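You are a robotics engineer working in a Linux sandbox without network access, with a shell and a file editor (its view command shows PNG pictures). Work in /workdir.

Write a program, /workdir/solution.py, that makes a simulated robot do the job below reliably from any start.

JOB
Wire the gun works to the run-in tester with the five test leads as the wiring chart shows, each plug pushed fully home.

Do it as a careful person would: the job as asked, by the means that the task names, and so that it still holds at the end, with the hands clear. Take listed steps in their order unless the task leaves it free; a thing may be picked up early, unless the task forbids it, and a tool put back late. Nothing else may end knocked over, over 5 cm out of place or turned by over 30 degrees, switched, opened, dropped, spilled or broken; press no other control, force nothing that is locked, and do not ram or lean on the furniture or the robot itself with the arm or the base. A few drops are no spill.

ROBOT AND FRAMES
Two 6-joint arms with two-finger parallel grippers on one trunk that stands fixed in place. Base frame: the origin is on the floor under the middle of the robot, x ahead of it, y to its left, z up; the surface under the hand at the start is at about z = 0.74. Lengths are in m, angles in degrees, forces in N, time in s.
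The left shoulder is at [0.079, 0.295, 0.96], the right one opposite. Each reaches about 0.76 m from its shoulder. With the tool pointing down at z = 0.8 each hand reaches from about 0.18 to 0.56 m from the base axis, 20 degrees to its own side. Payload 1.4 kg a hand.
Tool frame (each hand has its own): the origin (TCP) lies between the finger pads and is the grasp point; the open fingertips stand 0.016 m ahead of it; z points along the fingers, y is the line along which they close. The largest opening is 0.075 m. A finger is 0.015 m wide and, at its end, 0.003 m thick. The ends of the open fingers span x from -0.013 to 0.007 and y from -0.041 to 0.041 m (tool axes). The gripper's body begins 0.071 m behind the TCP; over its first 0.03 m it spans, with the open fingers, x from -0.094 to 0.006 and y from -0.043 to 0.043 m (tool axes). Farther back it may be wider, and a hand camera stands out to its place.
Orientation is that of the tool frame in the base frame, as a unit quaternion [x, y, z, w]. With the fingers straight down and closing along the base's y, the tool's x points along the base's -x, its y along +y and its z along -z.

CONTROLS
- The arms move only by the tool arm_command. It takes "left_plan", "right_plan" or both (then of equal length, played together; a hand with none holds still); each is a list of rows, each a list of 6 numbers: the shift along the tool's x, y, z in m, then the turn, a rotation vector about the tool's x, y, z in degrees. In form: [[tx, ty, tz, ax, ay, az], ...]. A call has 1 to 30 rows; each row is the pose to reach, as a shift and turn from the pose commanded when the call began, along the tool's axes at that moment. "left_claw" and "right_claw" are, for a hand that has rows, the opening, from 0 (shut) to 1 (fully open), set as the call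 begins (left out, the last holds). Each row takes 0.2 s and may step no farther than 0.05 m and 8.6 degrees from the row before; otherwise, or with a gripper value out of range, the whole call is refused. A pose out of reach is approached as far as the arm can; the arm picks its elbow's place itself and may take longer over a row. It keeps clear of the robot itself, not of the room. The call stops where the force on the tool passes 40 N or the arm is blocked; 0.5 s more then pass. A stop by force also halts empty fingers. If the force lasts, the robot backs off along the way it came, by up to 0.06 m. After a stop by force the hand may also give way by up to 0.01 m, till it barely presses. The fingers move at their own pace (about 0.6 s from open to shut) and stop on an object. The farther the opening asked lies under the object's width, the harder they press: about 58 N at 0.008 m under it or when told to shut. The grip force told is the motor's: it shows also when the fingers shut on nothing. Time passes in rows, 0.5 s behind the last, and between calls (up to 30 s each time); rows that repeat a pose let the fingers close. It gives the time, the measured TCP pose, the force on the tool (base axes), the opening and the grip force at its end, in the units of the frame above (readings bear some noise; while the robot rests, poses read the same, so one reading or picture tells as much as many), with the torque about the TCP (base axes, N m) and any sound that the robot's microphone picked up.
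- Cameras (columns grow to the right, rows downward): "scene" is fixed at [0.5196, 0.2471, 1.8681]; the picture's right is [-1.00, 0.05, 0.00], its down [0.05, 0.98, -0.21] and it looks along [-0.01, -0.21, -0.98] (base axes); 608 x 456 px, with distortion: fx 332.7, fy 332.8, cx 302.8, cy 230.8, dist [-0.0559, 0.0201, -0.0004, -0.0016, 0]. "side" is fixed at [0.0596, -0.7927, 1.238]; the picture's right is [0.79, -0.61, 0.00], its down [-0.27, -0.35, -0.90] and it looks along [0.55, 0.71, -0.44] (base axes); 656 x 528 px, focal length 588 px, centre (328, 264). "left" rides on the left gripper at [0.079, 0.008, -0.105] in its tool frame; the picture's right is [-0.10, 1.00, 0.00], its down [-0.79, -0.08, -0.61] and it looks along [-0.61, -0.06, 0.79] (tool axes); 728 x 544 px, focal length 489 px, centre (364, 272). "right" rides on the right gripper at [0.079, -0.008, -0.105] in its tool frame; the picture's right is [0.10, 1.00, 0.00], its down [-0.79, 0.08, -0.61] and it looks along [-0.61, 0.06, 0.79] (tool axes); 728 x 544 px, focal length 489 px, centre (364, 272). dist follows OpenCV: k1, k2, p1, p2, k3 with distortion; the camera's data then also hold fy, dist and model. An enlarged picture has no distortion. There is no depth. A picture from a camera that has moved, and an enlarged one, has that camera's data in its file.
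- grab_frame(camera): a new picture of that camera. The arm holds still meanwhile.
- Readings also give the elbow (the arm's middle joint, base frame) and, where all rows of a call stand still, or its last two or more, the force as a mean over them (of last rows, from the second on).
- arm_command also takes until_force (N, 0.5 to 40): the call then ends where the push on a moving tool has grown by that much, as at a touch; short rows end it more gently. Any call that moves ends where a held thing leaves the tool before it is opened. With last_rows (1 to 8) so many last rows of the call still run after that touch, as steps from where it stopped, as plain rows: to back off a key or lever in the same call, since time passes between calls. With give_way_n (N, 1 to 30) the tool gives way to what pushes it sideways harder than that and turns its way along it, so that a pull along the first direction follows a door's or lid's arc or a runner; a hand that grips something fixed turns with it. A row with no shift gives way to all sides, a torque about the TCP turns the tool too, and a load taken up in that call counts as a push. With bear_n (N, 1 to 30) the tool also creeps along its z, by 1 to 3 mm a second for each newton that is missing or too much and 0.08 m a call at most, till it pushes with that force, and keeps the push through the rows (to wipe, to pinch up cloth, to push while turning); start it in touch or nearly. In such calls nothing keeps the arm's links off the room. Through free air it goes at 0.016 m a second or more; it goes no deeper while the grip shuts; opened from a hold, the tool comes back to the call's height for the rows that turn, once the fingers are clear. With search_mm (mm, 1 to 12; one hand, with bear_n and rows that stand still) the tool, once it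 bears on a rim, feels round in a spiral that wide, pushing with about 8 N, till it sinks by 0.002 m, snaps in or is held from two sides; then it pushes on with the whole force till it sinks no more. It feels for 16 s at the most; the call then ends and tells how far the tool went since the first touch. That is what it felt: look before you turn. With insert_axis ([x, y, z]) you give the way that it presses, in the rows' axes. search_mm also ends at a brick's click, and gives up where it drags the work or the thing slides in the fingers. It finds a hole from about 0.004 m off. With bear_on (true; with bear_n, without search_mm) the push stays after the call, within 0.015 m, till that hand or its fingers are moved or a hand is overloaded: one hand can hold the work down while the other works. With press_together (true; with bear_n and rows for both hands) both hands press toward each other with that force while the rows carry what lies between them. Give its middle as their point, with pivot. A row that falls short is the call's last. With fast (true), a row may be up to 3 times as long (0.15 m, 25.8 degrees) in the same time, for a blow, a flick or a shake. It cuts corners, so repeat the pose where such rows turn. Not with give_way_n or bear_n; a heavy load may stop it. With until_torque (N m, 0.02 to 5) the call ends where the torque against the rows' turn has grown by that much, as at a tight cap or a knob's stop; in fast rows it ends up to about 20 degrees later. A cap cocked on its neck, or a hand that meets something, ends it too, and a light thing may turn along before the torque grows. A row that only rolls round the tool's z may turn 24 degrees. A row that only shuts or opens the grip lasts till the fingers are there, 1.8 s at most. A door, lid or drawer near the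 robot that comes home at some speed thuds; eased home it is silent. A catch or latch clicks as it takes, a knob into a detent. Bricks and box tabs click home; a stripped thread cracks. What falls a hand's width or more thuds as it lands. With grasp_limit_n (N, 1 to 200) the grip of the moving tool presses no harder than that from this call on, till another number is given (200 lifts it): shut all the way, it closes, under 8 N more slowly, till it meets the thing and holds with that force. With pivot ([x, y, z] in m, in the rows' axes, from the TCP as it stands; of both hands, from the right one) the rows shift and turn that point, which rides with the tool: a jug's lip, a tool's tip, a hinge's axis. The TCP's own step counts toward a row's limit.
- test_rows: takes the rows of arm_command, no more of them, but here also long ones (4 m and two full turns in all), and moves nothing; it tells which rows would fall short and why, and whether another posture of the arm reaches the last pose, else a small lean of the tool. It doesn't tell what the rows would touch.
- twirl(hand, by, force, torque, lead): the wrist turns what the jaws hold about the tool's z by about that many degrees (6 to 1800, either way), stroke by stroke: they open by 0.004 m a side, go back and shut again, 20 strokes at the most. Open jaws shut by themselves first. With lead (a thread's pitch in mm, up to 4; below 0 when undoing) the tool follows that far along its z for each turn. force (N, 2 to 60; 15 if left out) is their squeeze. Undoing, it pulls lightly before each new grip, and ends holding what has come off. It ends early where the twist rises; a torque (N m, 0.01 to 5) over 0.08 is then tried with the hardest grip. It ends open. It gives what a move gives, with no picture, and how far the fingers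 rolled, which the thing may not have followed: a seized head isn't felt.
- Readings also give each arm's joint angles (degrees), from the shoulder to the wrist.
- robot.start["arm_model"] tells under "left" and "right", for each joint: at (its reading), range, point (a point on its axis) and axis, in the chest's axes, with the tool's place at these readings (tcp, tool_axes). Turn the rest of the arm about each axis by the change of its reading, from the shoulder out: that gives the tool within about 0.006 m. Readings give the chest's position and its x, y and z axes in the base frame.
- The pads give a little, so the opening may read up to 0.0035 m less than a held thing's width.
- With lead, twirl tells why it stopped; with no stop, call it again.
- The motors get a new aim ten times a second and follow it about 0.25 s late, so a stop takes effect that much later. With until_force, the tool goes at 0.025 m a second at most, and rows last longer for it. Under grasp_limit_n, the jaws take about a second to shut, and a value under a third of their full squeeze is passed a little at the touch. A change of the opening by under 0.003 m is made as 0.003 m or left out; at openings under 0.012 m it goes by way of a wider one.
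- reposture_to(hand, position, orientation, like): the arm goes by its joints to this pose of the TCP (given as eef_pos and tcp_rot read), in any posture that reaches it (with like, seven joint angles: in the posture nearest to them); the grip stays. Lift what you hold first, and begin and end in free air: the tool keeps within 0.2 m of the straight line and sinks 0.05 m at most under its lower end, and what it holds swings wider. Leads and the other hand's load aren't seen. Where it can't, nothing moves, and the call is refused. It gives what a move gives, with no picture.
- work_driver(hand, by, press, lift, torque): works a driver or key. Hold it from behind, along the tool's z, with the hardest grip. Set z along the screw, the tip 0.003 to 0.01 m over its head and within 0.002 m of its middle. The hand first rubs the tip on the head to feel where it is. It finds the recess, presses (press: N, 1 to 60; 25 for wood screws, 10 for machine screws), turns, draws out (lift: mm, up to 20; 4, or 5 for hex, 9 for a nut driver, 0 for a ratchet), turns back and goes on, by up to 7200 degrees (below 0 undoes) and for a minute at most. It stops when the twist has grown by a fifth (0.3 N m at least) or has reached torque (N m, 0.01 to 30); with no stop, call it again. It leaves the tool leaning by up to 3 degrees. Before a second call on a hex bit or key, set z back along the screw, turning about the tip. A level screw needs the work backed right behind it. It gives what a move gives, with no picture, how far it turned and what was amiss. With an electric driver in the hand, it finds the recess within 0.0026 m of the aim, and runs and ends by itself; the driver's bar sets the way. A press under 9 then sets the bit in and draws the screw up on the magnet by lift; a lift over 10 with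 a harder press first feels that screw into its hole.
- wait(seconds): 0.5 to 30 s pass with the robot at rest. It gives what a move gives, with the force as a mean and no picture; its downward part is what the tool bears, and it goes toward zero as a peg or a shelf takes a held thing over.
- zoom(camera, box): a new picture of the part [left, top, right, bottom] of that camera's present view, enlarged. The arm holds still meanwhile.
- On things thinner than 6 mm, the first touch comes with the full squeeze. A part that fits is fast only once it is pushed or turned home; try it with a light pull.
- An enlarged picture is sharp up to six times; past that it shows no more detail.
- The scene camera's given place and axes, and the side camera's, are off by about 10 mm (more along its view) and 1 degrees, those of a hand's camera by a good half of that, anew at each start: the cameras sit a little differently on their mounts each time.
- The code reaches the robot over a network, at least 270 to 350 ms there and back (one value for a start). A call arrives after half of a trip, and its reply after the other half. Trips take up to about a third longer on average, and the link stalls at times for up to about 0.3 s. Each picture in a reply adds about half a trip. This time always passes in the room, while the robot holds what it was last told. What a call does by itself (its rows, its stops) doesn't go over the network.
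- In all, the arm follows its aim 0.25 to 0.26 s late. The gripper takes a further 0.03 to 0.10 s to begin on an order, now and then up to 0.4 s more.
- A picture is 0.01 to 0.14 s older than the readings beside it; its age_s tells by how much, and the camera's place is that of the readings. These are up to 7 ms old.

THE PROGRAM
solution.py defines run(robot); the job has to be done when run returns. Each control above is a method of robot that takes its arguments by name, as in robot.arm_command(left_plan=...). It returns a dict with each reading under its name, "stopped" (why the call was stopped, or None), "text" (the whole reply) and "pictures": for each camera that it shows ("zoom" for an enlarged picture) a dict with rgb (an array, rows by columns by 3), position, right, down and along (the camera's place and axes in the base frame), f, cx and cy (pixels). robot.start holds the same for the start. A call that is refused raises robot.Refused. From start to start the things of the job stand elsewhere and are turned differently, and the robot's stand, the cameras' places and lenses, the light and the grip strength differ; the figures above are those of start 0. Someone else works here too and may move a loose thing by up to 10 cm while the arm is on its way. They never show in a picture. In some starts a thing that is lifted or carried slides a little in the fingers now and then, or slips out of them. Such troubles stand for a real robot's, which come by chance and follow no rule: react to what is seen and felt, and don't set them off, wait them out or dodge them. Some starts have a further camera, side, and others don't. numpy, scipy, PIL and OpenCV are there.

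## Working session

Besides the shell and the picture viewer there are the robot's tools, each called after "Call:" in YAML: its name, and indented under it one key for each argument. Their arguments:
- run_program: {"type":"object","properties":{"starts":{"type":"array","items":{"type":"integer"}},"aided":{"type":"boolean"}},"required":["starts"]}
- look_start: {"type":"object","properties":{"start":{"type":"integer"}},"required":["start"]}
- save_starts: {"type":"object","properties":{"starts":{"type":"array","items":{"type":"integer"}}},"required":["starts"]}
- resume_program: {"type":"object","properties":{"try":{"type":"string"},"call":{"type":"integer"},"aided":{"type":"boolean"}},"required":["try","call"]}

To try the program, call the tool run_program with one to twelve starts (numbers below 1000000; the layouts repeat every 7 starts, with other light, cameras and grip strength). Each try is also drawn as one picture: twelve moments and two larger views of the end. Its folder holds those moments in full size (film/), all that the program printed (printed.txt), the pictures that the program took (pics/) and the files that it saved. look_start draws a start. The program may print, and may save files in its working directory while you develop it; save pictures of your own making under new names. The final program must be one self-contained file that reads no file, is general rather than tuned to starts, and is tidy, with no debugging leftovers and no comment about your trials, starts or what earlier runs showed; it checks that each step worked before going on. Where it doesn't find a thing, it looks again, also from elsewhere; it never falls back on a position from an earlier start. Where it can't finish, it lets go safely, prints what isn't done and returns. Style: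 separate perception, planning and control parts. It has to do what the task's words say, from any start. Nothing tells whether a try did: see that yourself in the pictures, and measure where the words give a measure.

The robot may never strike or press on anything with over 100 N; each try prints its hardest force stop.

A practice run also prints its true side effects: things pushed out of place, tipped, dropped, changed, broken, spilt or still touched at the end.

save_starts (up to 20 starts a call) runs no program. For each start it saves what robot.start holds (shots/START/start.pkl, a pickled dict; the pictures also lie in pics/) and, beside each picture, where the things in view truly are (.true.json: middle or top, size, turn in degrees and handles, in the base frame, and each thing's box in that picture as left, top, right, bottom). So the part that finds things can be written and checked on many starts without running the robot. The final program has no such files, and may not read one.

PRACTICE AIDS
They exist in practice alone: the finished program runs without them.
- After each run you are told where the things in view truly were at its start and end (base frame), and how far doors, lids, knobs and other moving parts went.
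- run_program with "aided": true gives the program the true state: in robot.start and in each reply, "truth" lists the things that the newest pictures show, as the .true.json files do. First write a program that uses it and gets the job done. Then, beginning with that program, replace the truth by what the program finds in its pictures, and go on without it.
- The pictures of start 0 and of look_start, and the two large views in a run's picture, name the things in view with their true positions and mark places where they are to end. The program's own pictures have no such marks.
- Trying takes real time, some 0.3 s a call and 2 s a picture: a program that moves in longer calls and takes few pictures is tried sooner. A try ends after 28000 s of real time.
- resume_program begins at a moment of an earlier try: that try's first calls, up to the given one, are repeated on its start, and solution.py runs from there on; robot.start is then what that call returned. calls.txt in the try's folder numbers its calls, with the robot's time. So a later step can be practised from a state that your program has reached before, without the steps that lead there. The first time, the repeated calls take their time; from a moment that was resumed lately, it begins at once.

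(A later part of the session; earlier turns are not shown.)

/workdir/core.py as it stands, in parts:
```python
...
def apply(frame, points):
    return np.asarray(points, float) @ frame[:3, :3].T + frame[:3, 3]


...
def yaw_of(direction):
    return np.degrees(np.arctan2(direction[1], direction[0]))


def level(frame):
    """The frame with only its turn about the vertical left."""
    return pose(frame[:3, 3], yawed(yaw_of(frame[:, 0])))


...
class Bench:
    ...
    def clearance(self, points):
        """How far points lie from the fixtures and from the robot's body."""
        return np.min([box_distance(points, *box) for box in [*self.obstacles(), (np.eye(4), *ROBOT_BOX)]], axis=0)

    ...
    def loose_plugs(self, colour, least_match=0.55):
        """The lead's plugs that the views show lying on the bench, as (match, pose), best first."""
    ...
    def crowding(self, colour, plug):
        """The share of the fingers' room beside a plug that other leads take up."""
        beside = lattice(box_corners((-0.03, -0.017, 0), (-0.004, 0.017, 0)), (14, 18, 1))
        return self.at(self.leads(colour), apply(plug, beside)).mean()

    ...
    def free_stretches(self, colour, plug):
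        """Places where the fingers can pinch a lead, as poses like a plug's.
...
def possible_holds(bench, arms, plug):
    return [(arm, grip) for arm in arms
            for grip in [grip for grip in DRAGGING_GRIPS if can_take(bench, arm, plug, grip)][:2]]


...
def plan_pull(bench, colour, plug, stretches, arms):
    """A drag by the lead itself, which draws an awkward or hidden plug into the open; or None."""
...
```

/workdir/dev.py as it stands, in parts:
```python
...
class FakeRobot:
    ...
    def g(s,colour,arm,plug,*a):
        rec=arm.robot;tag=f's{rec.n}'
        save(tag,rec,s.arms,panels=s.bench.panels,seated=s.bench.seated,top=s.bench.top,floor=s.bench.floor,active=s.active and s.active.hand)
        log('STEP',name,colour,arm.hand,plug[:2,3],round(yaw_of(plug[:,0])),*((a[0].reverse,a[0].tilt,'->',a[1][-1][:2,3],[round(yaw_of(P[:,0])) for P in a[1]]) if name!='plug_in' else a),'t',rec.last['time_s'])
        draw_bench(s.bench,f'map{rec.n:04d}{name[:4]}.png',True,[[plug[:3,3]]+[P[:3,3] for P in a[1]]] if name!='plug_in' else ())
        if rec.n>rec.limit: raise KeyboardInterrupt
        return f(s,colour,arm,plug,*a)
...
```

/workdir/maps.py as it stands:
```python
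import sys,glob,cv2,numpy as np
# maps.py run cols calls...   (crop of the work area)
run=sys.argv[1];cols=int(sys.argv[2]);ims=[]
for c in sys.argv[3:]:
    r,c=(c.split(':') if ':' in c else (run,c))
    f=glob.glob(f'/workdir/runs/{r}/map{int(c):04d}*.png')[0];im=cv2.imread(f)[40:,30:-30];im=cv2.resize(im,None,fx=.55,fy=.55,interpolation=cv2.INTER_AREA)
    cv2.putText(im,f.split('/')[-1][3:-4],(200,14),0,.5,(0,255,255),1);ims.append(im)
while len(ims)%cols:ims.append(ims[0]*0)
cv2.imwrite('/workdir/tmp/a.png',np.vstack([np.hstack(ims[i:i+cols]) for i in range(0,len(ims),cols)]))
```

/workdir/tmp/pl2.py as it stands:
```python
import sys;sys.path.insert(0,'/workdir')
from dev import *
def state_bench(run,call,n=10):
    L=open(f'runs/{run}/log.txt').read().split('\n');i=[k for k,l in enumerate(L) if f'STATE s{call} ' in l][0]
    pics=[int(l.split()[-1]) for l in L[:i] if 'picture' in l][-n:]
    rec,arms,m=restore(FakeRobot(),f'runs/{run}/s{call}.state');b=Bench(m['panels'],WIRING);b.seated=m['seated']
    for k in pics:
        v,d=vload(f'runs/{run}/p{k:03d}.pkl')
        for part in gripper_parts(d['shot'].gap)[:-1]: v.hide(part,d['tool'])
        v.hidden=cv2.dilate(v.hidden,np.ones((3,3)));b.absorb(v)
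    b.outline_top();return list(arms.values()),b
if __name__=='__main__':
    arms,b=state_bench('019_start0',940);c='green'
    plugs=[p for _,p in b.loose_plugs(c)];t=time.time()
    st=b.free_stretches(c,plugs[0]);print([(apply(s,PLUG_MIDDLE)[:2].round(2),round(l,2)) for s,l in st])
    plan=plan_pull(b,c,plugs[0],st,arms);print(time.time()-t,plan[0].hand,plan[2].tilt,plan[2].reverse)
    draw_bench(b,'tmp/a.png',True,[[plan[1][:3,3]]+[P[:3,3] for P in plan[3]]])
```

View /workdir/tmp/b.png

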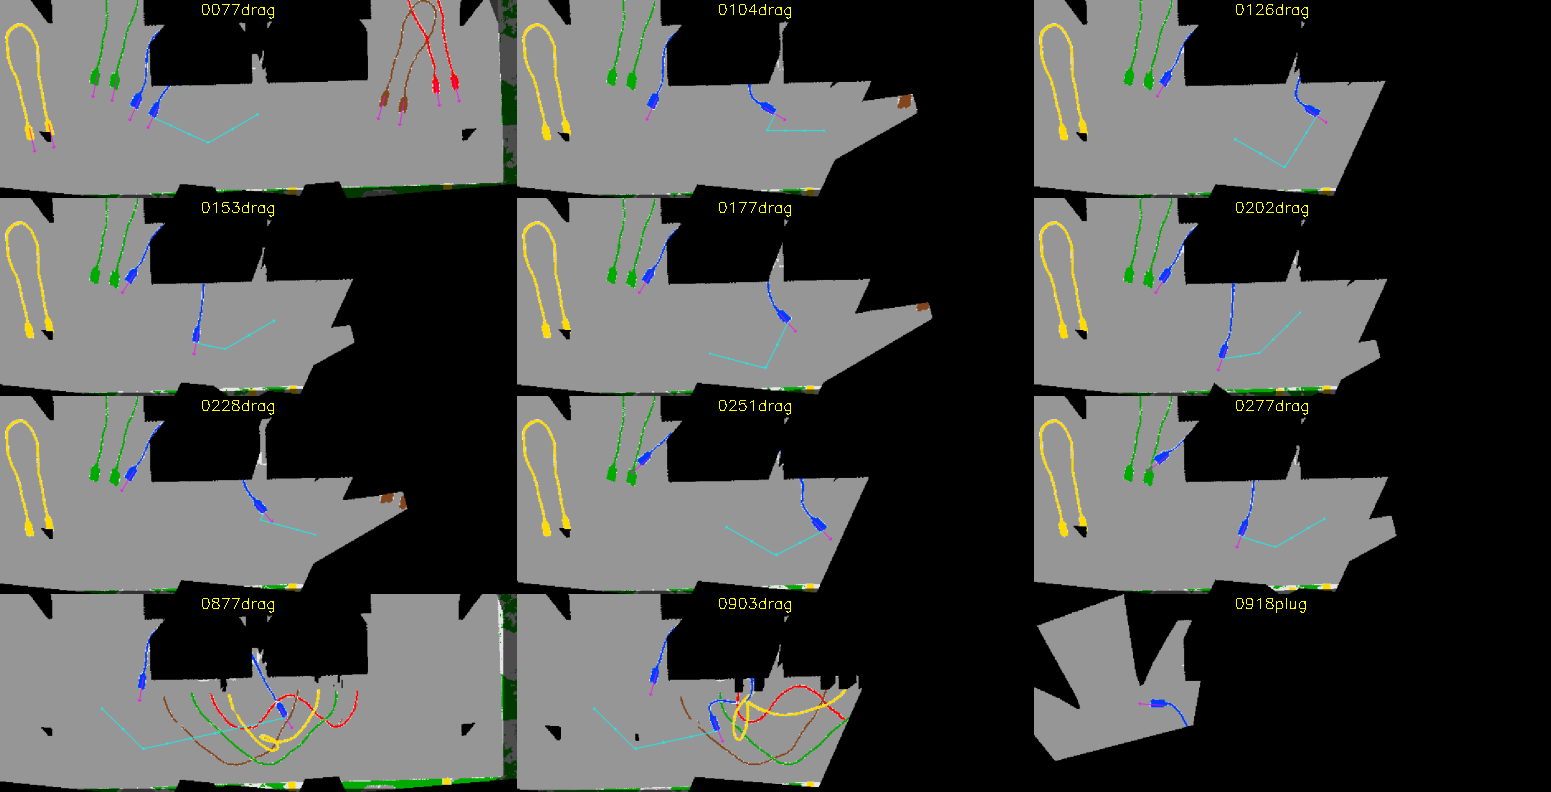

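View /workdir/tmp/a.png

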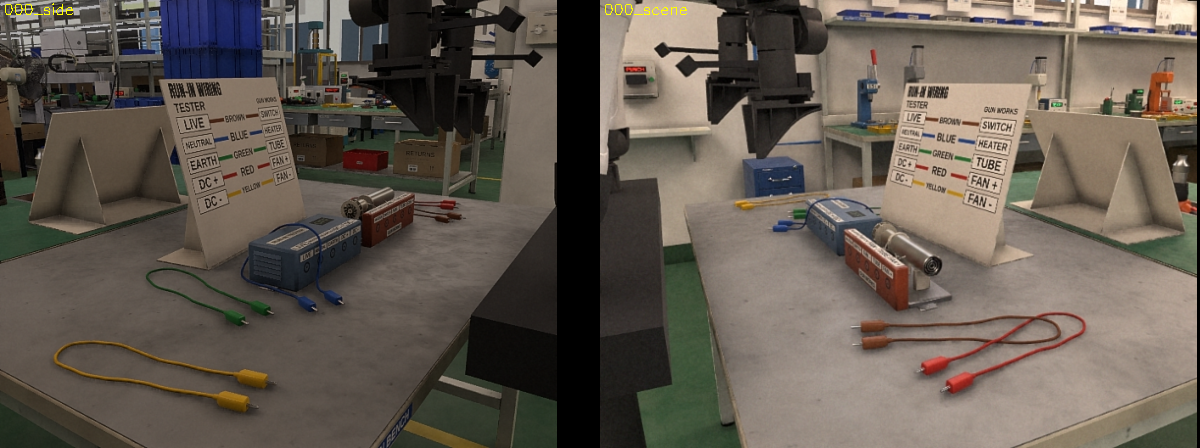

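```bash
cd /workdir && cat > tmp/t1.py <<'E'
from pl2 import *
arms,b=state_bench('020_start2',867,14);c='green'
plugs=[p for _,p in b.loose_plugs(c)]
st=b.free_stretches(c,plugs[0])
for s,l in st:
    print(apply(s,PLUG_MIDDLE)[:2].round(3),round(yaw_of(s[:,0])),round(l,2),[(a.hand[0],g.reverse,g.tilt) for a,g in possible_holds(b,arms,s)],
      round(1e3*max(b.clearance(apply(level(s)@g.tool,HAND_POINTS)).min() for g in DRAGGING_GRIPS)))
print(b.crowding(c,plugs[0]),[round(1e3*b.clearance(apply(level(plugs[0])@g.tool,HAND_POINTS)).min()) for g in DRAGGING_GRIPS])
print(plan_pull(b,c,plugs[0],st,arms) is not None)
E
OMP_NUM_THREADS=1 python3 tmp/t1.py; python3 maps.py 020_start2 3 627 652 702 020_start5:877 020_start6:243 020_start6:77;  cp tmp/a.png tmp/b.png; ls runs/020_start2/film; grep -n 'STATE s702' -B22 runs/020_start2/log.txt | grep picture | tr '\n' ' '
```

```text
[0.45  0.264] -153 0.08 [] 6
[0.464 0.27 ] -161 0.1 [] 4
[0.48  0.274] -170 0.11 [] 2
[0.495 0.276] -176 0.13 [] 1
[0.511 0.276] 177 0.14 [] 1
[0.527 0.275] 174 0.16 [] 1
[0.542 0.273] 171 0.18 [] -1
[0.558 0.269] 165 0.19 [] 1
[0.573 0.265] 162 0.21 [] -2
0.13095238095238096 [-1, 6, 1, 1, 2, -1, -1, 13, 5, -2]
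False
00_0s.png
01_53s.png
02_134s.png
03_226s.png
04_379s.png
05_585s.png
06_895s.png
07_1110s.png
08_1366s.png
09_1681s.png
10_2304s.png
11_2650s.png
878-  c683 picture 233 880-  c685 picture 234 882-  c687 picture 235 884-  c689 picture 236 886-  c691 picture 237 889-  c694 picture 238 891-  c696 picture 239 893-  c698 picture 240 895-  c700 picture 241 897-  c702 picture 242 
```

```bash
cd /workdir && ls && wc -l src/*.py core.py dev.py && cat build.sh && cat dev.py && cat solution.py
```

```text
__pycache__
ba0.py
ba1.py
ba2.py
ba3.py
build.sh
cl.sh
core.py
dev.py
ex.py
hold.py
ins.py
lg.sh
lib.py
maps.py
pan.py
pics
pl.sh
runs
seg.sh
sheet.py
shots
solution.py
src
st.sh
start0
sub.py
t1.py
t2.py
t3.py
t4.py
t5.py
t6.py
t_cal.py
t_pan.py
t_plug.py
t_tip.py
tmp
   214 src/a_geometry.py
   249 src/b_panels.py
   171 src/c_plugs.py
    88 src/d_calib.py
   179 src/e_bench.py
   199 src/g_plan.py
   202 src/h_arm.py
    87 src/i_survey.py
   265 src/j_skills.py
   174 src/k_job.py
  1828 core.py
    98 dev.py
  3754 total
#!/bin/bash
cd /workdir; cat src/*.py > core.py
"""Development harness: logs calls, stores shots, saves and restores state."""
import pickle,os,time,re,traceback
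import core
from core import *
np.set_printoptions(precision=4,suppress=True,linewidth=200)
MM=np.array([1e3,1e3,1e3,57.3,57.3,57.3])
_log=None
def log(*a):
    global _log
    if _log is None:_log=open('log.txt','w')
    print(*a,file=_log,flush=True)
def load(f): return pickle.load(open(f,'rb'))
class Rec:
    def __init__(s,r,start=None):
        s.r=r;s.start=start or r.start;s.Refused=r.Refused;s.n=0;s.last=r.start;s.pics=0;s.truth=None
    def __getattr__(s,name):
        def call(**kw):
            s.n+=1;rep=getattr(s.r,name)(**kw)
            if 'time_s' in rep and 'left_eef_pos' in rep: s.last=rep
            if rep.get('truth'): s.truth=rep['truth']
            return rep
        return call
_play=Arm.play
def play(s,commands,opening=None,**o):
    ok=_play(s,commands,opening,**o);r=s.robot.last;P=s.pose;e=pose_error(s.read,commands[-1])*MM
    log(f"  c{s.robot.n} t={r['time_s']} {s.hand[0]} n={len(commands)} {P[:3,3]} {tool_angles(P[:3,:3]).round(1)} e={e.round(1)} F={s.force} gap={s.gap} g={r[s.hand+'_grip_force']} {o or ''}"+('' if ok else ' || '+str(r['stopped']))+''.join(' || '+l for l in r['text'].split('\n') if re.search('sound|click|thud|heard|went since|short',l)))
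    return ok
Arm.play=play
_shoot=Arm.shoot
def shoot(s,*a):
    shot=_shoot(s,*a);k=s.robot.pics;s.robot.pics+=1
    pickle.dump(dict(shot=shot,camera=s.model.camera(shot),tool=s.pose,mount=s.model.mount,balance=s.balance,truth=getattr(s.robot,'truth',None)),open(f'p{k:03d}.pkl','wb'))
    cv2.imwrite(f'p{k:03d}.jpg',shot.picture['rgb'][:,:,::-1]);log(f'  c{s.robot.n} picture {k}')
    return shot
Arm.shoot=shoot
def fixed(rec,cam,point=None,w=200):
    if point is None: p=rec.grab_frame(camera=cam)['pictures'][cam]
    else:
        p=rec.start['pictures'][cam];u,v=View(p,reported_camera(p),1).project(point);H,W=p['rgb'].shape[:2];h=w*H/W
        u=np.clip(u,w/2,W-w/2);v=np.clip(v,h/2,H-h/2);p=rec.zoom(camera=cam,box=[int(u-w/2),int(v-h/2),int(u+w/2),int(v+h/2)])['pictures']['zoom']
    k=rec.pics;rec.pics+=1;cv2.imwrite(f'p{k:03d}.jpg',p['rgb'][:,:,::-1]);log(f'  c{rec.n} picture {k} {cam}')
def save(name,rec,arms,**more):
    st={h:{k:v for k,v in vars(a).items() if k!='robot'} for h,a in arms.items()}
    pickle.dump((rec.n,rec.start,st,more),open(name+'.state','wb'));log(f'STATE {name} at call {rec.n}')
def restore(robot,f):
    n,start,st,more=load(f);rec=Rec(robot,start);rec.n=n;arms={}
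    for h in HANDS:
        a=arms[h]=Arm.__new__(Arm);a.sounds='';a.frame=start['pictures'][h];vars(a).update(st[h]);a.robot=rec
    return rec,arms,more
def vload(f):
    d=load(f);return View(d['shot'].picture,d['camera'],d['balance']),d
WIRING={c:{'tester':t,'gun works':g} for c,t,g in (('brown',0,1),('blue',1,0),('green',2,3),('red',3,4),('yellow',4,2))}
PAL=np.array([(0,0,0),(150,150,150),(230,230,230),(30,70,130),(255,60,0),(0,170,0),(0,0,255),(0,220,255)],np.uint8)
def draw_bench(b,f,plugs=True,paths=()):
    im=PAL[b.cells+3].copy();im[b.top==0]//=3;im=cv2.resize(im,None,fx=1.5,fy=1.5,interpolation=cv2.INTER_NEAREST)
    px=lambda p:tuple(np.int32((np.asarray(p)[:2]-PLACES[0,0])/CELL*1.5)[::-1].tolist())
    for (n,c),L in list(b.found.items()):
        if n==0:
            for s,P in list(b.loose_plugs(c)) if plugs else []: cv2.arrowedLine(im,px(apply(P,[-.03,0,0])),px(apply(P,[.03,0,0])),(255,0,255),1,cv2.LINE_AA)
    for path in paths:
        for a,c in zip(path,path[1:]): cv2.arrowedLine(im,px(a),px(c),(255,255,0),1,cv2.LINE_AA,0,.08)
    cv2.imwrite(f,im[::-1,::-1][60:460,40:-40])
class FakeRobot:
    def __init__(s): s.start={};s.Refused=Exception
def offline(run,name='scan',pics=None):
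    import glob
    rec,arms,m=restore(FakeRobot(),f'{run}/{name}.state');b=Bench(m['panels'],WIRING)
    for f in sorted(glob.glob(f'{run}/p*.pkl'))[-10:] if pics is None else [f'{run}/p{k:03d}.pkl' for k in pics]:
        v,d=vload(f)
        for part in gripper_parts(d['shot'].gap)[:-1]: v.hide(part,d['tool'])
        v.hidden=cv2.dilate(v.hidden,np.ones((3,3)));b.absorb(v)
    b.outline_top()
    return arms,b
def fmt(w):
    return (np.asarray(w)*MM).round(1) if isinstance(w,np.ndarray) and w.shape==(6,) else w
core.note=lambda *w:log('    >',*map(fmt,w))
core.print=lambda *w:(log('PRINT',*w),print(*w))
def hook(name):
    f=getattr(Job,name)
    def g(s,colour,arm,plug,*a):
        rec=arm.robot;tag=f's{rec.n}'
        save(tag,rec,s.arms,panels=s.bench.panels,seated=s.bench.seated,top=s.bench.top,floor=s.bench.floor,active=s.active and s.active.hand)
        log('STEP',name,colour,arm.hand,plug[:2,3],round(yaw_of(plug[:,0])),*((a[0].reverse,a[0].tilt,'->',a[1][-1][:2,3],[round(yaw_of(P[:,0])) for P in a[1]]) if name!='plug_in' else a),'t',rec.last['time_s'])
        draw_bench(s.bench,f'map{rec.n:04d}{name[:4]}.png',True,[[plug[:3,3]]+[P[:3,3] for P in a[1]]] if name!='plug_in' else ())
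        if rec.n>rec.limit: raise KeyboardInterrupt
        return f(s,colour,arm,plug,*a)
    setattr(Job,name,g)
hook('plug_in');hook('drag');hook('pull')
def main(robot,state=None,limit=5000):
    try:
        if state:
            rec,arms,m=restore(robot,state);b=Bench(m['panels'],WIRING);b.seated=m.get('seated',set());b.top=m.get('top',b.top);b.floor=m.get('floor',b.floor)
        else:
            rec=Rec(robot);arms={h:Arm(rec,h) for h in HANDS};m={};b=Bench(survey(arms),WIRING);save('survey',rec,arms,panels=b.panels)
        rec.limit=limit;job=Job(arms,b);job.active=arms.get(m.get('active'));undone=job.wire()
        if job.active: park(job.active)
        log('END',undone)
    except BaseException: log(traceback.format_exc())
import sys;sys.path[:0]=["/workdir","/workdir/tmp"]
from exp import *
def run(robot):
    try:
        rec,arms,b,job=setup(robot);n=counter();Handling.press_home=[A,B,C,D,E][n];log('VARIANT',n)
        with job.handling(arms['left'],'green') as h: h.push_again('tester',0.003)
        log('GAP',job.inspect('green','tester'))
    except BaseException: log(traceback.format_exc())
```

```bash
cd /workdir && cat src/k_job.py
```

```text
# =============================================================================
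# Control: the job
# =============================================================================

MOST_STEPS = 9              # for one plug at a go
MOST_ROUNDS = 4
HOME_GAP = 0.001
SOCKET_VIEWS = ((0, 15), (25, 25), (-25, 25))       # heading from the arm's bearing, tilt


class Job:
    def __init__(self, arms, bench):
        self.arms, self.bench = arms, bench
        self.active = None
        self.tried = []

    def use(self, arm):
        """Parks the other arm, so that this one has the bench to itself."""
        if self.active not in (None, arm):
            park(self.active)
        self.active = arm
        return arm

    def look_round(self, poses=SCAN_POSES):
        """Scans, one by one, the halves of the bench that have not been seen since something moved."""
        for arm in sorted(self.arms.values(), key=lambda arm: arm is not self.active):
            if (arm.hand, poses) not in self.bench.scanned:
                scan(self.use(arm), self.bench, poses)
                yield

    def glance(self, plug):
        """Looks at a plug that the active hand has just laid down."""
        arm, middle = self.active, apply(plug, PLUG_MIDDLE)
        bearing = arm.kinematics.bearing(middle)
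        for heading, distance in product((np.clip(bearing, -30, 30), bearing), (0.28, 0.24)):
            target = arm.viewpoint(middle, tool_rotation(heading, 0), distance, 170)
            if arm.kinematics.reaches(target):
                arm.travel(target, opening=FULL_OPENING)
                self.bench.absorb(arm.look())
                return

    @contextmanager
    def handling(self, arm, colour):
        """A piece of work on a lead, which leaves things tidy where it goes wrong."""
        handling = Handling(self.use(arm), self.bench, colour)
        try:
            yield handling
        except Setback as setback:
            print(f"Trying again, as {setback}.")
            self.bench.forget()
            handling.give_up()

    def is_new(self, step, place, most=2):
        """Whether this kind of step is still worth a try at this place."""
        return sum(kind == step and np.linalg.norm(place[:2, 3] - at[:2, 3]) < 0.014 for kind, at in self.tried) < most

    def plug_in(self, colour, arm, plug, kind):
        self.tried.append(("plug in", plug))
        with self.handling(arm, colour) as handling:
            handling.take(plug, PLUGGING_GRIP)
            self.bench.forget()
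            gap = measure_gap(arm, self.bench, colour, kind) if handling.plug_in(kind) else None
            if gap is None or gap > HOME_GAP:
                self.make_sure(colour, kind)

    def drag(self, colour, arm, plug, grip, poses):
        self.tried.append(("drag", plug))
        with self.handling(arm, colour) as handling:
            handling.take(plug, grip)
            self.bench.forget()
            handling.drag(poses)
            handling.check_hold()
            self.glance(handling.put_down())

    def pull(self, colour, arm, stretch, grip, poses):
        self.tried.append(("pull", stretch))
        with self.handling(arm, colour) as handling:
            handling.pinch(stretch, grip)
            self.bench.forget()
            handling.drag(poses)
            handling.put_down()

    def inspect(self, colour, kind):
        """How far a plug stands out from its socket; None where no view shows it there."""
        arm = self.use(next(arm for hand, arm in self.arms.items() if OWN_PANEL[hand] == kind))
        middle = apply(self.bench.socket(colour, kind), PLUG_MIDDLE)
        for heading, tilt in SOCKET_VIEWS:
            rotation = tool_rotation(np.clip(arm.kinematics.bearing(middle), -30, 30) + heading, tilt)
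            target = arm.viewpoint(middle, rotation, 0.22, 150)
            if arm.kinematics.reaches(target):
                arm.travel(target, opening=FULL_OPENING)
                gap = measure_gap(arm, self.bench, colour, kind)
                if gap is not None:
                    return gap
        return None

    def make_sure(self, colour, kind):
        """Looks whether a plug is fully home, and pushes it again if it stands out."""
        for pushes_left in (2, 1, 0):
            gap = self.inspect(colour, kind)
            if gap is None:
                self.bench.seated.discard((colour, kind))
                self.bench.forget()
                return False
            if gap < HOME_GAP or not pushes_left:
                return gap < HOME_GAP
            with self.handling(able_arms(self.arms.values(), self.bench.socket(colour, kind))[0], colour) as handling:
                handling.push_again(kind, gap)

    def advance(self, colour, kind):
        """Takes the next step toward a socket, looking round as far as it takes to find one."""
        bench, arms = self.bench, list(self.arms.values())
        socket = bench.socket(colour, kind)
        takers = able_arms(arms, socket)
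        for _ in chain([None], self.look_round(), self.look_round(SEARCH_POSES)):
            plugs = [plug for _, plug in bench.loose_plugs(colour)]
            if plan := plan_plugging(bench, colour, [plug for plug in plugs if self.is_new("plug in", plug)], takers):
                return self.plug_in(colour, *plan, kind)
            draggable = [plug for plug in plugs if self.is_new("drag", plug) and bench.scanned]
            if plan := plan_drag(bench, colour, draggable, socket, arms, takers):
                return self.drag(colour, *plan)
            if plugs and len(bench.scanned) > 1:
                break
        for plug in [*plugs, None]:
            stretches = [place for place in bench.free_stretches(colour, plug) if self.is_new("pull", place[0], 1)]
            if plan := plan_pull(bench, colour, plug, stretches, arms):
                return self.pull(colour, *plan)
        raise Unfinished(f"no plug of the {colour} lead can be taken")

    def connect(self, colour):
        """Plugs in both ends of a lead."""
        while self.bench.open_ends(colour):
            kind = first_end(self.bench, colour)
            for _ in range(MOST_STEPS):
                self.advance(colour, kind)
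                if (colour, kind) in self.bench.seated:
                    break
            else:
                raise Unfinished(f"the {colour} lead would not go into the {kind}")

    def connect_all(self):
        """Gives each lead with an open end one go."""
        bench = self.bench
        waiting = [colour for colour in bench.wiring if bench.open_ends(colour)]
        while waiting:
            begun = [colour for colour in waiting if bench.anchors(colour)]
            if not begun:
                list(self.look_round())
            colour = choose_lead(bench, begun or waiting)
            waiting.remove(colour)
            try:
                self.connect(colour)
            except Unfinished as reason:
                print(f"Left for later, as {reason}.")

    def wire(self):
        """Works and checks in rounds; gives the (colour, panel) of the plugs that are not home."""
        bench = self.bench
        undone = ends = [(colour, kind) for kind in bench.panels for colour in
                         sorted(bench.wiring, key=lambda colour: bench.wiring[colour][kind])]
        for _ in range(MOST_ROUNDS):
            self.tried.clear()
            try:
                self.connect_all()
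                undone = [end for end in ends if not (end in bench.seated and self.make_sure(*end))]
            except Setback as setback:
                print(f"Beginning anew, as {setback}.")
                bench.forget()
                self.active.withdraw()
            if not undone:
                break
        return undone
```

```bash
cd /workdir && cat src/a_geometry.py src/b_panels.py
```

```text
"""Wires the gun works to the run-in tester with the five test leads."""

from contextlib import contextmanager
from functools import cached_property
from itertools import chain, product, takewhile

import cv2
import numpy as np
from scipy import ndimage
from scipy.optimize import least_squares
from scipy.spatial.transform import Rotation

# =============================================================================
# Geometry
# =============================================================================

X, Y, Z = np.eye(3)
TOOL_DOWN = np.diag([-1.0, 1.0, -1.0])


def pose(position=(0, 0, 0), rotation=np.eye(3)):
    result = np.eye(4)
    result[:3, :3] = rotation
    result[:3, 3] = position
    return result


def inverse(frame):
    return pose(-frame[:3, :3].T @ frame[:3, 3], frame[:3, :3].T)


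def apply(frame, points):
    return np.asarray(points, float) @ frame[:3, :3].T + frame[:3, 3]


def shifted(frame, offset):
    """The frame moved by an offset given in base axes."""
    return pose(frame[:3, 3] + offset, frame[:3, :3])


def turn(vector):
    return cv2.Rodrigues(np.asarray(vector, float))[0]


def turn_vector(rotation):
    return Rotation.from_matrix(rotation).as_rotvec()


def small_pose(values):
    """A pose from a shift and a rotation vector."""
    return pose(values[:3], turn(values[3:6]))


def pose_error(frame, reference):
    """Shift and rotation vector, in base axes, from the reference to the frame."""
    return np.r_[frame[:3, 3] - reference[:3, 3],
                 turn_vector(frame[:3, :3] @ reference[:3, :3].T)]


def yawed(degrees):
    return turn(np.radians(degrees) * Z)


def rolled(frame, degrees):
    """The frame turned about its own x axis."""
    return frame @ pose(rotation=turn(np.radians(degrees) * X))


def yaw_of(direction):
    return np.degrees(np.arctan2(direction[1], direction[0]))


def level(frame):
    """The frame with only its turn about the vertical left."""
    return pose(frame[:3, 3], yawed(yaw_of(frame[:, 0])))


def wrap(degrees):
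    return (degrees + 180.0) % 360.0 - 180.0


def unit(vector):
    return vector / np.linalg.norm(vector, axis=-1, keepdims=True)


def box_corners(low, high):
    """A box's corners, indexed by their side along x, y and z."""
    return np.stack(np.meshgrid(*zip(low, high), indexing="ij"), -1)


def lattice(corners, counts):
    """Points spread evenly through the solid that eight corners span."""
    shares = [np.linspace([1.0, 0.0], [0.0, 1.0], count) for count in counts]
    return np.einsum("ai,bj,ck,ijkx->abcx", *shares, corners).reshape(-1, 3)


def box_distance(points, frame, low, high):
    """How far points lie outside a box; negative inside it."""
    local = apply(inverse(frame), points)
    beyond = np.maximum(np.subtract(low, local), local - high)
    return np.linalg.norm(np.maximum(beyond, 0), axis=-1) + np.minimum(beyond.max(-1), 0)


def tool_rotation(heading, tilt=0.0, lean=0.0):
    """The camera faces the heading, the fingers tilt toward it and lean about it."""
    return Rotation.from_euler("ZXY", [heading, lean, -tilt], degrees=True).as_matrix() @ TOOL_DOWN


def tool_angles(rotation):
    heading, lean, pitch = Rotation.from_matrix(rotation @ TOOL_DOWN).as_euler("ZXY", degrees=True)
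    return np.array([heading, -pitch, lean])


def line(start, end, speed):
    """Poses for rows along a straight line that eases in and out."""
    angles = tool_angles(start[:3, :3])
    swing = tool_angles(end[:3, :3]) - angles
    shift = end[:3, 3] - start[:3, 3]
    rows = max(np.linalg.norm(shift) / (0.2 * speed), np.abs(swing).sum() / 8.0)
    pace = np.ones(int(np.ceil(rows)) + 1)
    pace[[0, -1]] = 0.5
    return [pose(start[:3, 3] + share * shift, tool_rotation(*(angles + share * swing)))
            for share in np.cumsum(pace) / pace.sum()]


# A finger's sections: z, front x and thickness.
FINGER_SECTIONS = ((0.015, -0.007, 0.003), (-0.009, -0.030, 0.008), (-0.031, -0.050, 0.016),
                   (-0.041, -0.062, 0.021), (-0.055, -0.094, 0.027), (-0.08, -0.094, 0.033))
HAND_BOXES = (((-0.094, -0.047, -0.101), (0.012, 0.047, -0.062)),           # body, wrist, camera
              ((-0.075, -0.035, -0.180), (0.012, 0.035, -0.101)),
              ((0.010, -0.026, -0.130), (0.100, 0.026, -0.095)))


def gripper_parts(gap):
    """The hand's convex parts as points in the tool's frame, its camera last."""
    parts = []
    for side in (-1, 1):
        for sections in zip(FINGER_SECTIONS, FINGER_SECTIONS[1:]):
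            corners = [[[(x, side * (gap / 2 + y), z) for y in (0, thickness)] for x in (front, 0.006)]
                       for z, front, thickness in sections]
            parts.append(lattice(np.array(corners), (4, 6, 2)))
    return parts + [lattice(box_corners(*box), (6, 6, 4)) for box in HAND_BOXES]


class Kinematics:
    """One arm's joints, from the robot's own arm model."""

    def __init__(self, model, chest):
        self.used = [i for i, axis in enumerate(model["axis"]) if np.linalg.norm(axis) > 0.5]
        self.home = np.array(model["at"])[self.used]
        self.limits = np.array(model["range"])[self.used]
        self.axes = unit(np.array(model["axis"])[self.used]) @ chest[:3, :3].T
        self.points = apply(chest, np.array(model["point"])[self.used])
        tool_axes = Rotation.from_matrix(np.array(model["tool_axes"]).T).as_matrix()
        self.tool = chest @ pose(model["tcp"], tool_axes)

    def chain(self, joints):
        """The tool's pose with every joint's axis and a point on it."""
        frame, axes, points = np.eye(4), [], []
        for axis, point, angle in zip(self.axes, self.points, np.radians(joints - self.home)):
            axes.append(frame[:3, :3] @ axis)
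            points.append(apply(frame, point))
            rotation = turn(axis * angle)
            frame = frame @ pose(point - rotation @ point, rotation)
        return frame @ self.tool, np.array(axes), np.array(points)

    def jacobian(self, joints, point=(0, 0, 0)):
        """Shift and turn, per radian of each joint, of a point given in the tool's frame."""
        tool, axes, points = self.chain(joints)
        return np.c_[np.cross(axes, apply(tool, point) - points), axes].T

    def bearing(self, points):
        """The direction, in degrees, in which points lie from the shoulder."""
        return yaw_of((np.asarray(points)[..., :2] - self.points[0, :2]).T)

    def solve(self, target, seed=None):
        """Joint angles for a pose, whatever their limits, or None out of reach."""
        joints = np.array([self.bearing(target[:3, 3]), 30, 90, 50, 90, 0] if seed is None else seed)
        weights = np.array([1, 1, 1, 0.2, 0.2, 0.2])
        for _ in range(30):
            tool, axes, points = self.chain(joints)
            error = pose_error(target, tool) * weights
            if np.linalg.norm(error) < 1e-4:
                joints[5] = wrap(joints[5])
                return joints
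            jacobian = np.c_[np.cross(axes, tool[:3, 3] - points), axes].T * weights[:, None]
            change = np.linalg.solve(jacobian.T @ jacobian + 1e-5 * np.eye(6), jacobian.T @ error)
            joints = joints + np.degrees(change * min(1.0, 0.5 / np.abs(change).max()))
            joints[2] = max(joints[2], 20.0)
        return None

    def room(self, joints):
        """Degrees left to the nearest joint limit or to a stretched elbow."""
        if joints is None:
            return -90.0
        to_limits = np.minimum(joints - self.limits[:, 0], self.limits[:, 1] - joints)
        return min(to_limits.min(), joints[2] - 35.0)

    def reaches(self, target, margin=4.0):
        return self.room(self.solve(target)) > margin

    def follows(self, frames, joints, least_room):
        """Whether the arm can go through these poses, starting from these joint angles."""
        for frame in frames:
            joints = self.solve(frame, joints)
            if self.room(joints) < least_room:
                return False
        return True

    def sweep(self, start, end):
        """Poses for rows that turn all joints evenly from one set of angles to another."""
        count = int(np.abs(end - start).sum() / 7.0) + 2
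        return [self.chain(start + (end - start) * share)[0] for share in np.arange(1, count + 1) / count]


# =============================================================================
# Perception: pictures
# =============================================================================


class View:
    """A colour-balanced picture with the pose of its camera."""

    def __init__(self, picture, camera, balance):
        self.rgb = picture["rgb"].astype(np.float32) * np.float32(balance)
        self.focal = picture["f"]
        self.centre = np.array([picture["cx"], picture["cy"]])
        self.camera = camera
        self.hidden = np.zeros(self.rgb.shape[:2], np.uint8)

    @cached_property
    def hsv(self):
        return cv2.cvtColor(cv2.GaussianBlur(self.rgb, (0, 0), 0.8) / 255, cv2.COLOR_RGB2HSV)

    @cached_property
    def tones(self):
        """The picture smoothed, on a scale that gives dark and bright edges a like weight."""
        return cv2.GaussianBlur(np.sqrt(self.rgb), (0, 0), max(0.7, self.focal / 1300))

    def hide(self, points, frame):
        """Marks the part of the picture that a convex body covers."""
        ahead = apply(inverse(self.camera) @ frame, points)[:, 2] > 0.015
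        if ahead.sum() > 2:
            paint_hull(self.hidden, self.project(points[ahead], frame))

    def scale(self, point):
        """Pixels per metre at a point."""
        return self.focal / np.linalg.norm(point - self.camera[:3, 3])

    def project(self, points, frame=np.eye(4)):
        """Pixels of points that are given in a frame."""
        local = apply(inverse(self.camera) @ frame, points)
        return self.centre + self.focal * local[..., :2] / np.maximum(local[..., 2:], 1e-3)

    def ray(self, pixels):
        flat = (np.asarray(pixels, float) - self.centre) / self.focal
        return np.concatenate([flat, np.ones_like(flat[..., :1])], -1) @ self.camera[:3, :3].T

    def on_level(self, pixels, height):
        """Where the pixels' rays come down to a height; far away where they do not."""
        rays = self.ray(pixels)
        return self.camera[:3, 3] + rays * (height - self.camera[2, 3]) / np.minimum(rays[..., 2:], -1e-3)


def sample(image, pixels):
    """Interpolated values at a grid of pixels, NaN outside the picture."""
    where = np.clip(pixels - 0.5, -10, 10000).astype(np.float32)
    return cv2.remap(image, where[..., 0], where[..., 1], cv2.INTER_LINEAR,
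                     borderMode=cv2.BORDER_CONSTANT, borderValue=(np.nan,) * 3)


def paint_hull(image, pixels):
    corners = np.rint((np.clip(pixels, -30000, 30000) - 0.5) * 16).astype(np.int32)
    cv2.fillConvexPoly(image, cv2.convexHull(corners), 1, shift=4)


def colour_balance(rgb):
    """Channel gains that make the bench top grey."""
    pixels = rgb[::4, ::4].reshape(-1, 3).astype(float)
    pixels = pixels[(pixels.min(1) > 60) & (pixels.max(1) < 235)]
    pixels = pixels[np.ptp(pixels, axis=1) < 0.25 * pixels.max(1)]
    return 1.0 / np.median(pixels / pixels.mean(1, keepdims=True), axis=0)


def strongest_rise(profiles, steps):
    """Where each profile rises most steeply, favouring its middle; NaN where it does not."""
    slope = ndimage.gaussian_filter1d(np.nan_to_num(np.gradient(profiles, axis=1)), 1.0, axis=1,
                                      mode="nearest")
    before, here, after = slope[:, :-2], slope[:, 1:-1], slope[:, 2:]
    peaks = np.where((here > before) & (here >= after), here, 0.0)
    best = np.argmax(peaks * np.exp(-0.5 * (steps[1:-1] / steps[-1]) ** 2), axis=1)
    before, here, after, peak = (a[np.arange(len(best)), best] for a in (before, here, after, peaks))
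    fraction = 0.5 * (before - after) / np.minimum(before - 2 * here + after, -1e-9)
    return np.where(peak > 0, steps[best + 1] + fraction * (steps[1] - steps[0]), np.nan)


def find_fingertips(view):
    """Pixels of the two open fingers' far corners, the picture's left one first."""
    grey = cv2.GaussianBlur(view.rgb.max(2), (0, 0), 0.8)
    bench = np.median(grey[: len(grey) // 3])
    dark = cv2.morphologyEx((grey < 0.62 * bench).astype(np.uint8), cv2.MORPH_OPEN, np.ones((3, 3)))
    tips = []
    for columns in (slice(0, int(view.centre[0])), slice(int(view.centre[0]), None)):
        _, parts, stats, _ = cv2.connectedComponentsWithStats(dark[:, columns])
        if len(stats) < 2:
            return None
        rows, cols = np.nonzero(parts == 1 + np.argmax(stats[1:, cv2.CC_STAT_AREA]))
        top = rows < rows.min() + 4
        tips.append([cols[top].mean() + columns.start + 0.5, rows.min() + 0.5])
    return np.array(tips)


# =============================================================================
# Perception: the two socket panels
# A panel's frame: origin at its middle socket, x into it, y to the left, z up.
# =============================================================================

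NOMINAL_BENCH_Z = 0.74
SOCKET_PITCH = 0.044
SOCKET_HEIGHT = 0.036
RING_INNER, RING_OUTER = 0.00621, 0.00943
LABEL_HALF_WIDTH, LABEL_HALF_HEIGHT, LABEL_RISE = 0.02009, 0.00563, 0.0199
PANEL_TOP = 0.03418
TOP_LABEL_HALF_WIDTH, TOP_LABEL_FRONT, TOP_LABEL_BACK = 0.02057, 0.00504, 0.02024
SOCKET_OFFSETS = SOCKET_PITCH * np.arange(2, -3, -1)
PAINT_BLUENESS = {"tester": 0.42, "gun works": -0.85}


def panel_edges():
    """Points on the printed edges: place, way to the paint, face normal, and ring or label."""
    edges = []
    for y in SOCKET_OFFSETS:
        for angle in np.arange(16) * np.pi / 8:
            way = np.cos(angle) * Y + np.sin(angle) * Z
            edges += [(y * Y + RING_OUTER * way, way, -X, True),
                      (y * Y + RING_INNER * way, -way, -X, True)]
        top_middle = (TOP_LABEL_FRONT + TOP_LABEL_BACK) / 2 * X + PANEL_TOP * Z
        labels = [(LABEL_RISE * Z, LABEL_HALF_WIDTH, LABEL_HALF_HEIGHT, Z, -X),
                  (top_middle, TOP_LABEL_HALF_WIDTH, (TOP_LABEL_BACK - TOP_LABEL_FRONT) / 2, X, Z)]
        for middle, half_width, half_height, up, normal in labels:
            middle = middle + y * Y
            for side in (-1, 1):
                edges += [(middle + t * half_width * Y + side * half_height * up, side * up, normal, False)
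                          for t in np.linspace(-0.87, 0.87, 9)]
                edges += [(middle + side * half_width * Y + t * half_height * up, side * Y, normal, False)
                          for t in (-0.6, 0.0, 0.6)]
    return [np.array(column) for column in zip(*edges)]


PANEL_EDGES = panel_edges()


def paint_map(view, kind):
    """About 1 where the picture has that panel's paint, 0 where it is grey."""
    rgb = cv2.GaussianBlur(view.rgb, (0, 0), 0.7)
    blueness = (rgb[..., 2] - rgb[..., 0]) / (rgb.mean(2) + 15)
    return np.clip(blueness / PAINT_BLUENESS[kind], -0.2, 1.3)


def search_panel(view, kind, guess, span, sockets_needed):
    """A rough pose from the row of rings, looked for within a span to either side of a guess."""
    y, z = np.meshgrid(np.arange(span + 0.12, -span - 0.12, -0.001), np.arange(0.07, -0.07, -0.001))
    grid = np.stack([0 * y, y, z], -1)
    paint = np.nan_to_num(sample(paint_map(view, kind), view.project(grid, guess)))
    radius = np.hypot(*np.mgrid[-12:13, -12:13]) * 0.001
    printed = ((radius > RING_INNER) & (radius < RING_OUTER)) | (radius < 0.0028)
    painted = ~printed & (radius < 0.0125)
    kernel = (painted / painted.sum() - printed / printed.sum()).astype(np.float32)
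    response = cv2.filter2D(paint, -1, kernel)
    response *= cv2.filter2D(np.float32(paint > 0.4), -1, np.float32(painted / painted.sum())) > 0.8
    near = np.clip(ndimage.maximum_filter(response, 5), 0, 0.35)
    best = (0.0, None)
    for pitch in SOCKET_PITCH * 1000 * np.arange(0.76, 1.3, 0.03):
        for slope in np.arange(-0.18, 0.19, 0.03):
            steps = np.rint(np.outer(np.arange(-2, 3), [pitch * slope, pitch])).astype(int)
            total = sum(np.roll(near, -step, (0, 1)) for step in steps) * (np.abs(y) <= span)
            if total.max() > best[0]:
                best = (total.max(), np.unravel_index(total.argmax(), total.shape) + steps)
    model, seen = [], []
    for offset, (row, column) in zip(SOCKET_OFFSETS, best[1] if best[0] else []):
        window = np.s_[max(row - 4, 0):row + 5, max(column - 4, 0):column + 5]
        if response[window].size and response[window].max() > 0.15:
            model.append(offset * Y)
            seen.append(grid[window].reshape(-1, 3)[response[window].argmax()])
    if len(model) < sockets_needed:
        return None
    pixels = view.project(seen, guess)

    def residuals(change):
        return np.r_[(view.project(model, guess @ small_pose(change)) - pixels).ravel(), change[3:] / 0.04]

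    return guess @ small_pose(least_squares(residuals, np.zeros(6), x_scale=0.01).x)


def fit_panel(view, kind, guess, shift_doubt=0.02, turn_doubt=0.1):
    """The pose that lays rings and labels on the picture, and how many edge points agree."""
    points, ways, normals, on_ring = PANEL_EDGES
    paint = paint_map(view, kind)
    smooth = cv2.GaussianBlur(view.rgb, (0, 0), 0.7)
    brightest, grey = smooth.max(2), smooth.mean(2)
    facing = (unit(apply(inverse(guess), view.camera[:3, 3]) - points) * normals).sum(1) > 0.25
    pixel = 0.5 * view.focal / 490
    doubt = np.repeat([shift_doubt, turn_doubt], 3)
    change = np.zeros(6)
    for reach in (0.003, 0.002, 0.0012, 0.001):
        panel = guess @ small_pose(change)
        steps = np.linspace(-reach, reach, 25)
        lines = view.project(points[:, None] + steps[:, None] * ways[:, None], panel)
        if reach > 0.0015:
            profiles = sample(paint, lines)
        else:
            profiles = np.where(on_ring[:, None], sample(brightest, lines), -sample(grey, lines))
        found = points + np.nan_to_num(rise := strongest_rise(profiles, steps))[:, None] * ways
        sides = view.project(found[:, None] + np.array([[-0.001], [0.0013]]) * ways[:, None], panel)
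        (inside, outside), (light_inside, light_outside) = sample(paint, sides).T, sample(grey, sides).T
        good = facing & np.isfinite(rise) & (outside > 0.35) & (outside - inside > 0.15)
        good &= on_ring | (light_inside > 1.15 * light_outside)
        if good.sum() < 15:
            return guess, 0
        pixels = view.project(found[good], panel)
        along = view.project((found + 0.001 * np.cross(normals, ways))[good], panel) - pixels
        across = unit(along[:, ::-1] * [-1, 1])

        def misses(values):
            seen = view.project(points[good], guess @ small_pose(values))
            return ((seen - pixels) * across).sum(1) / pixel

        change = robust_fit(misses, change, doubt, 3.0 if reach > 0.0015 else 1.0)
    return guess @ small_pose(change), int((np.abs(misses(change)) < 1.5).sum())


def sight_panel(view, kind, guess, span=0.05):
    """The panel's pose where it shows clearly near a guess, else None."""
    rough = search_panel(view, kind, guess, span, 4)
    panel, agreeing = (None, 0) if rough is None else fit_panel(view, kind, rough)
    return panel if agreeing > 230 else None


def locate_panel(view, kind):
    """The panel's pose without a guess, from the foot of a large patch of its paint."""
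    paint = cv2.morphologyEx(np.uint8(paint_map(view, kind) > 0.55), cv2.MORPH_OPEN, np.ones((7, 7)))
    _, parts, stats, _ = cv2.connectedComponentsWithStats(paint)
    for part in 1 + np.argsort(-stats[1:, cv2.CC_STAT_AREA])[:3]:
        ground = view.on_level(np.argwhere(parts == part)[:, ::-1], NOMINAL_BENCH_Z)
        foot = ground[ground[:, 0] < np.percentile(ground[:, 0], 2) + 0.025]
        guess = pose([foot[:, 0].min(), np.median(foot[:, 1]), NOMINAL_BENCH_Z + SOCKET_HEIGHT])
        panel = sight_panel(view, kind, guess, 0.1) if np.linalg.norm(guess[:2, 3]) < 0.9 else None
        if panel is not None:
            return panel
    return None


def robust_fit(misses, values, doubt, tolerance, rounds=4):
    """Gauss-Newton steps that discount outliers and keep each value within its doubt of zero."""
    for _ in range(rounds):
        now = misses(values)
        slopes = np.array([misses(values + 1e-3 * d * e) - now
                           for d, e in zip(doubt, np.eye(len(values)))]).T / 1e-3
        weights = 1.0 / (1.0 + (now / tolerance) ** 2)
        normal = slopes.T @ (weights[:, None] * slopes) + np.eye(len(values))
        values = values - doubt * np.linalg.solve(normal, slopes.T @ (weights * now) + values / doubt)
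    return values
```

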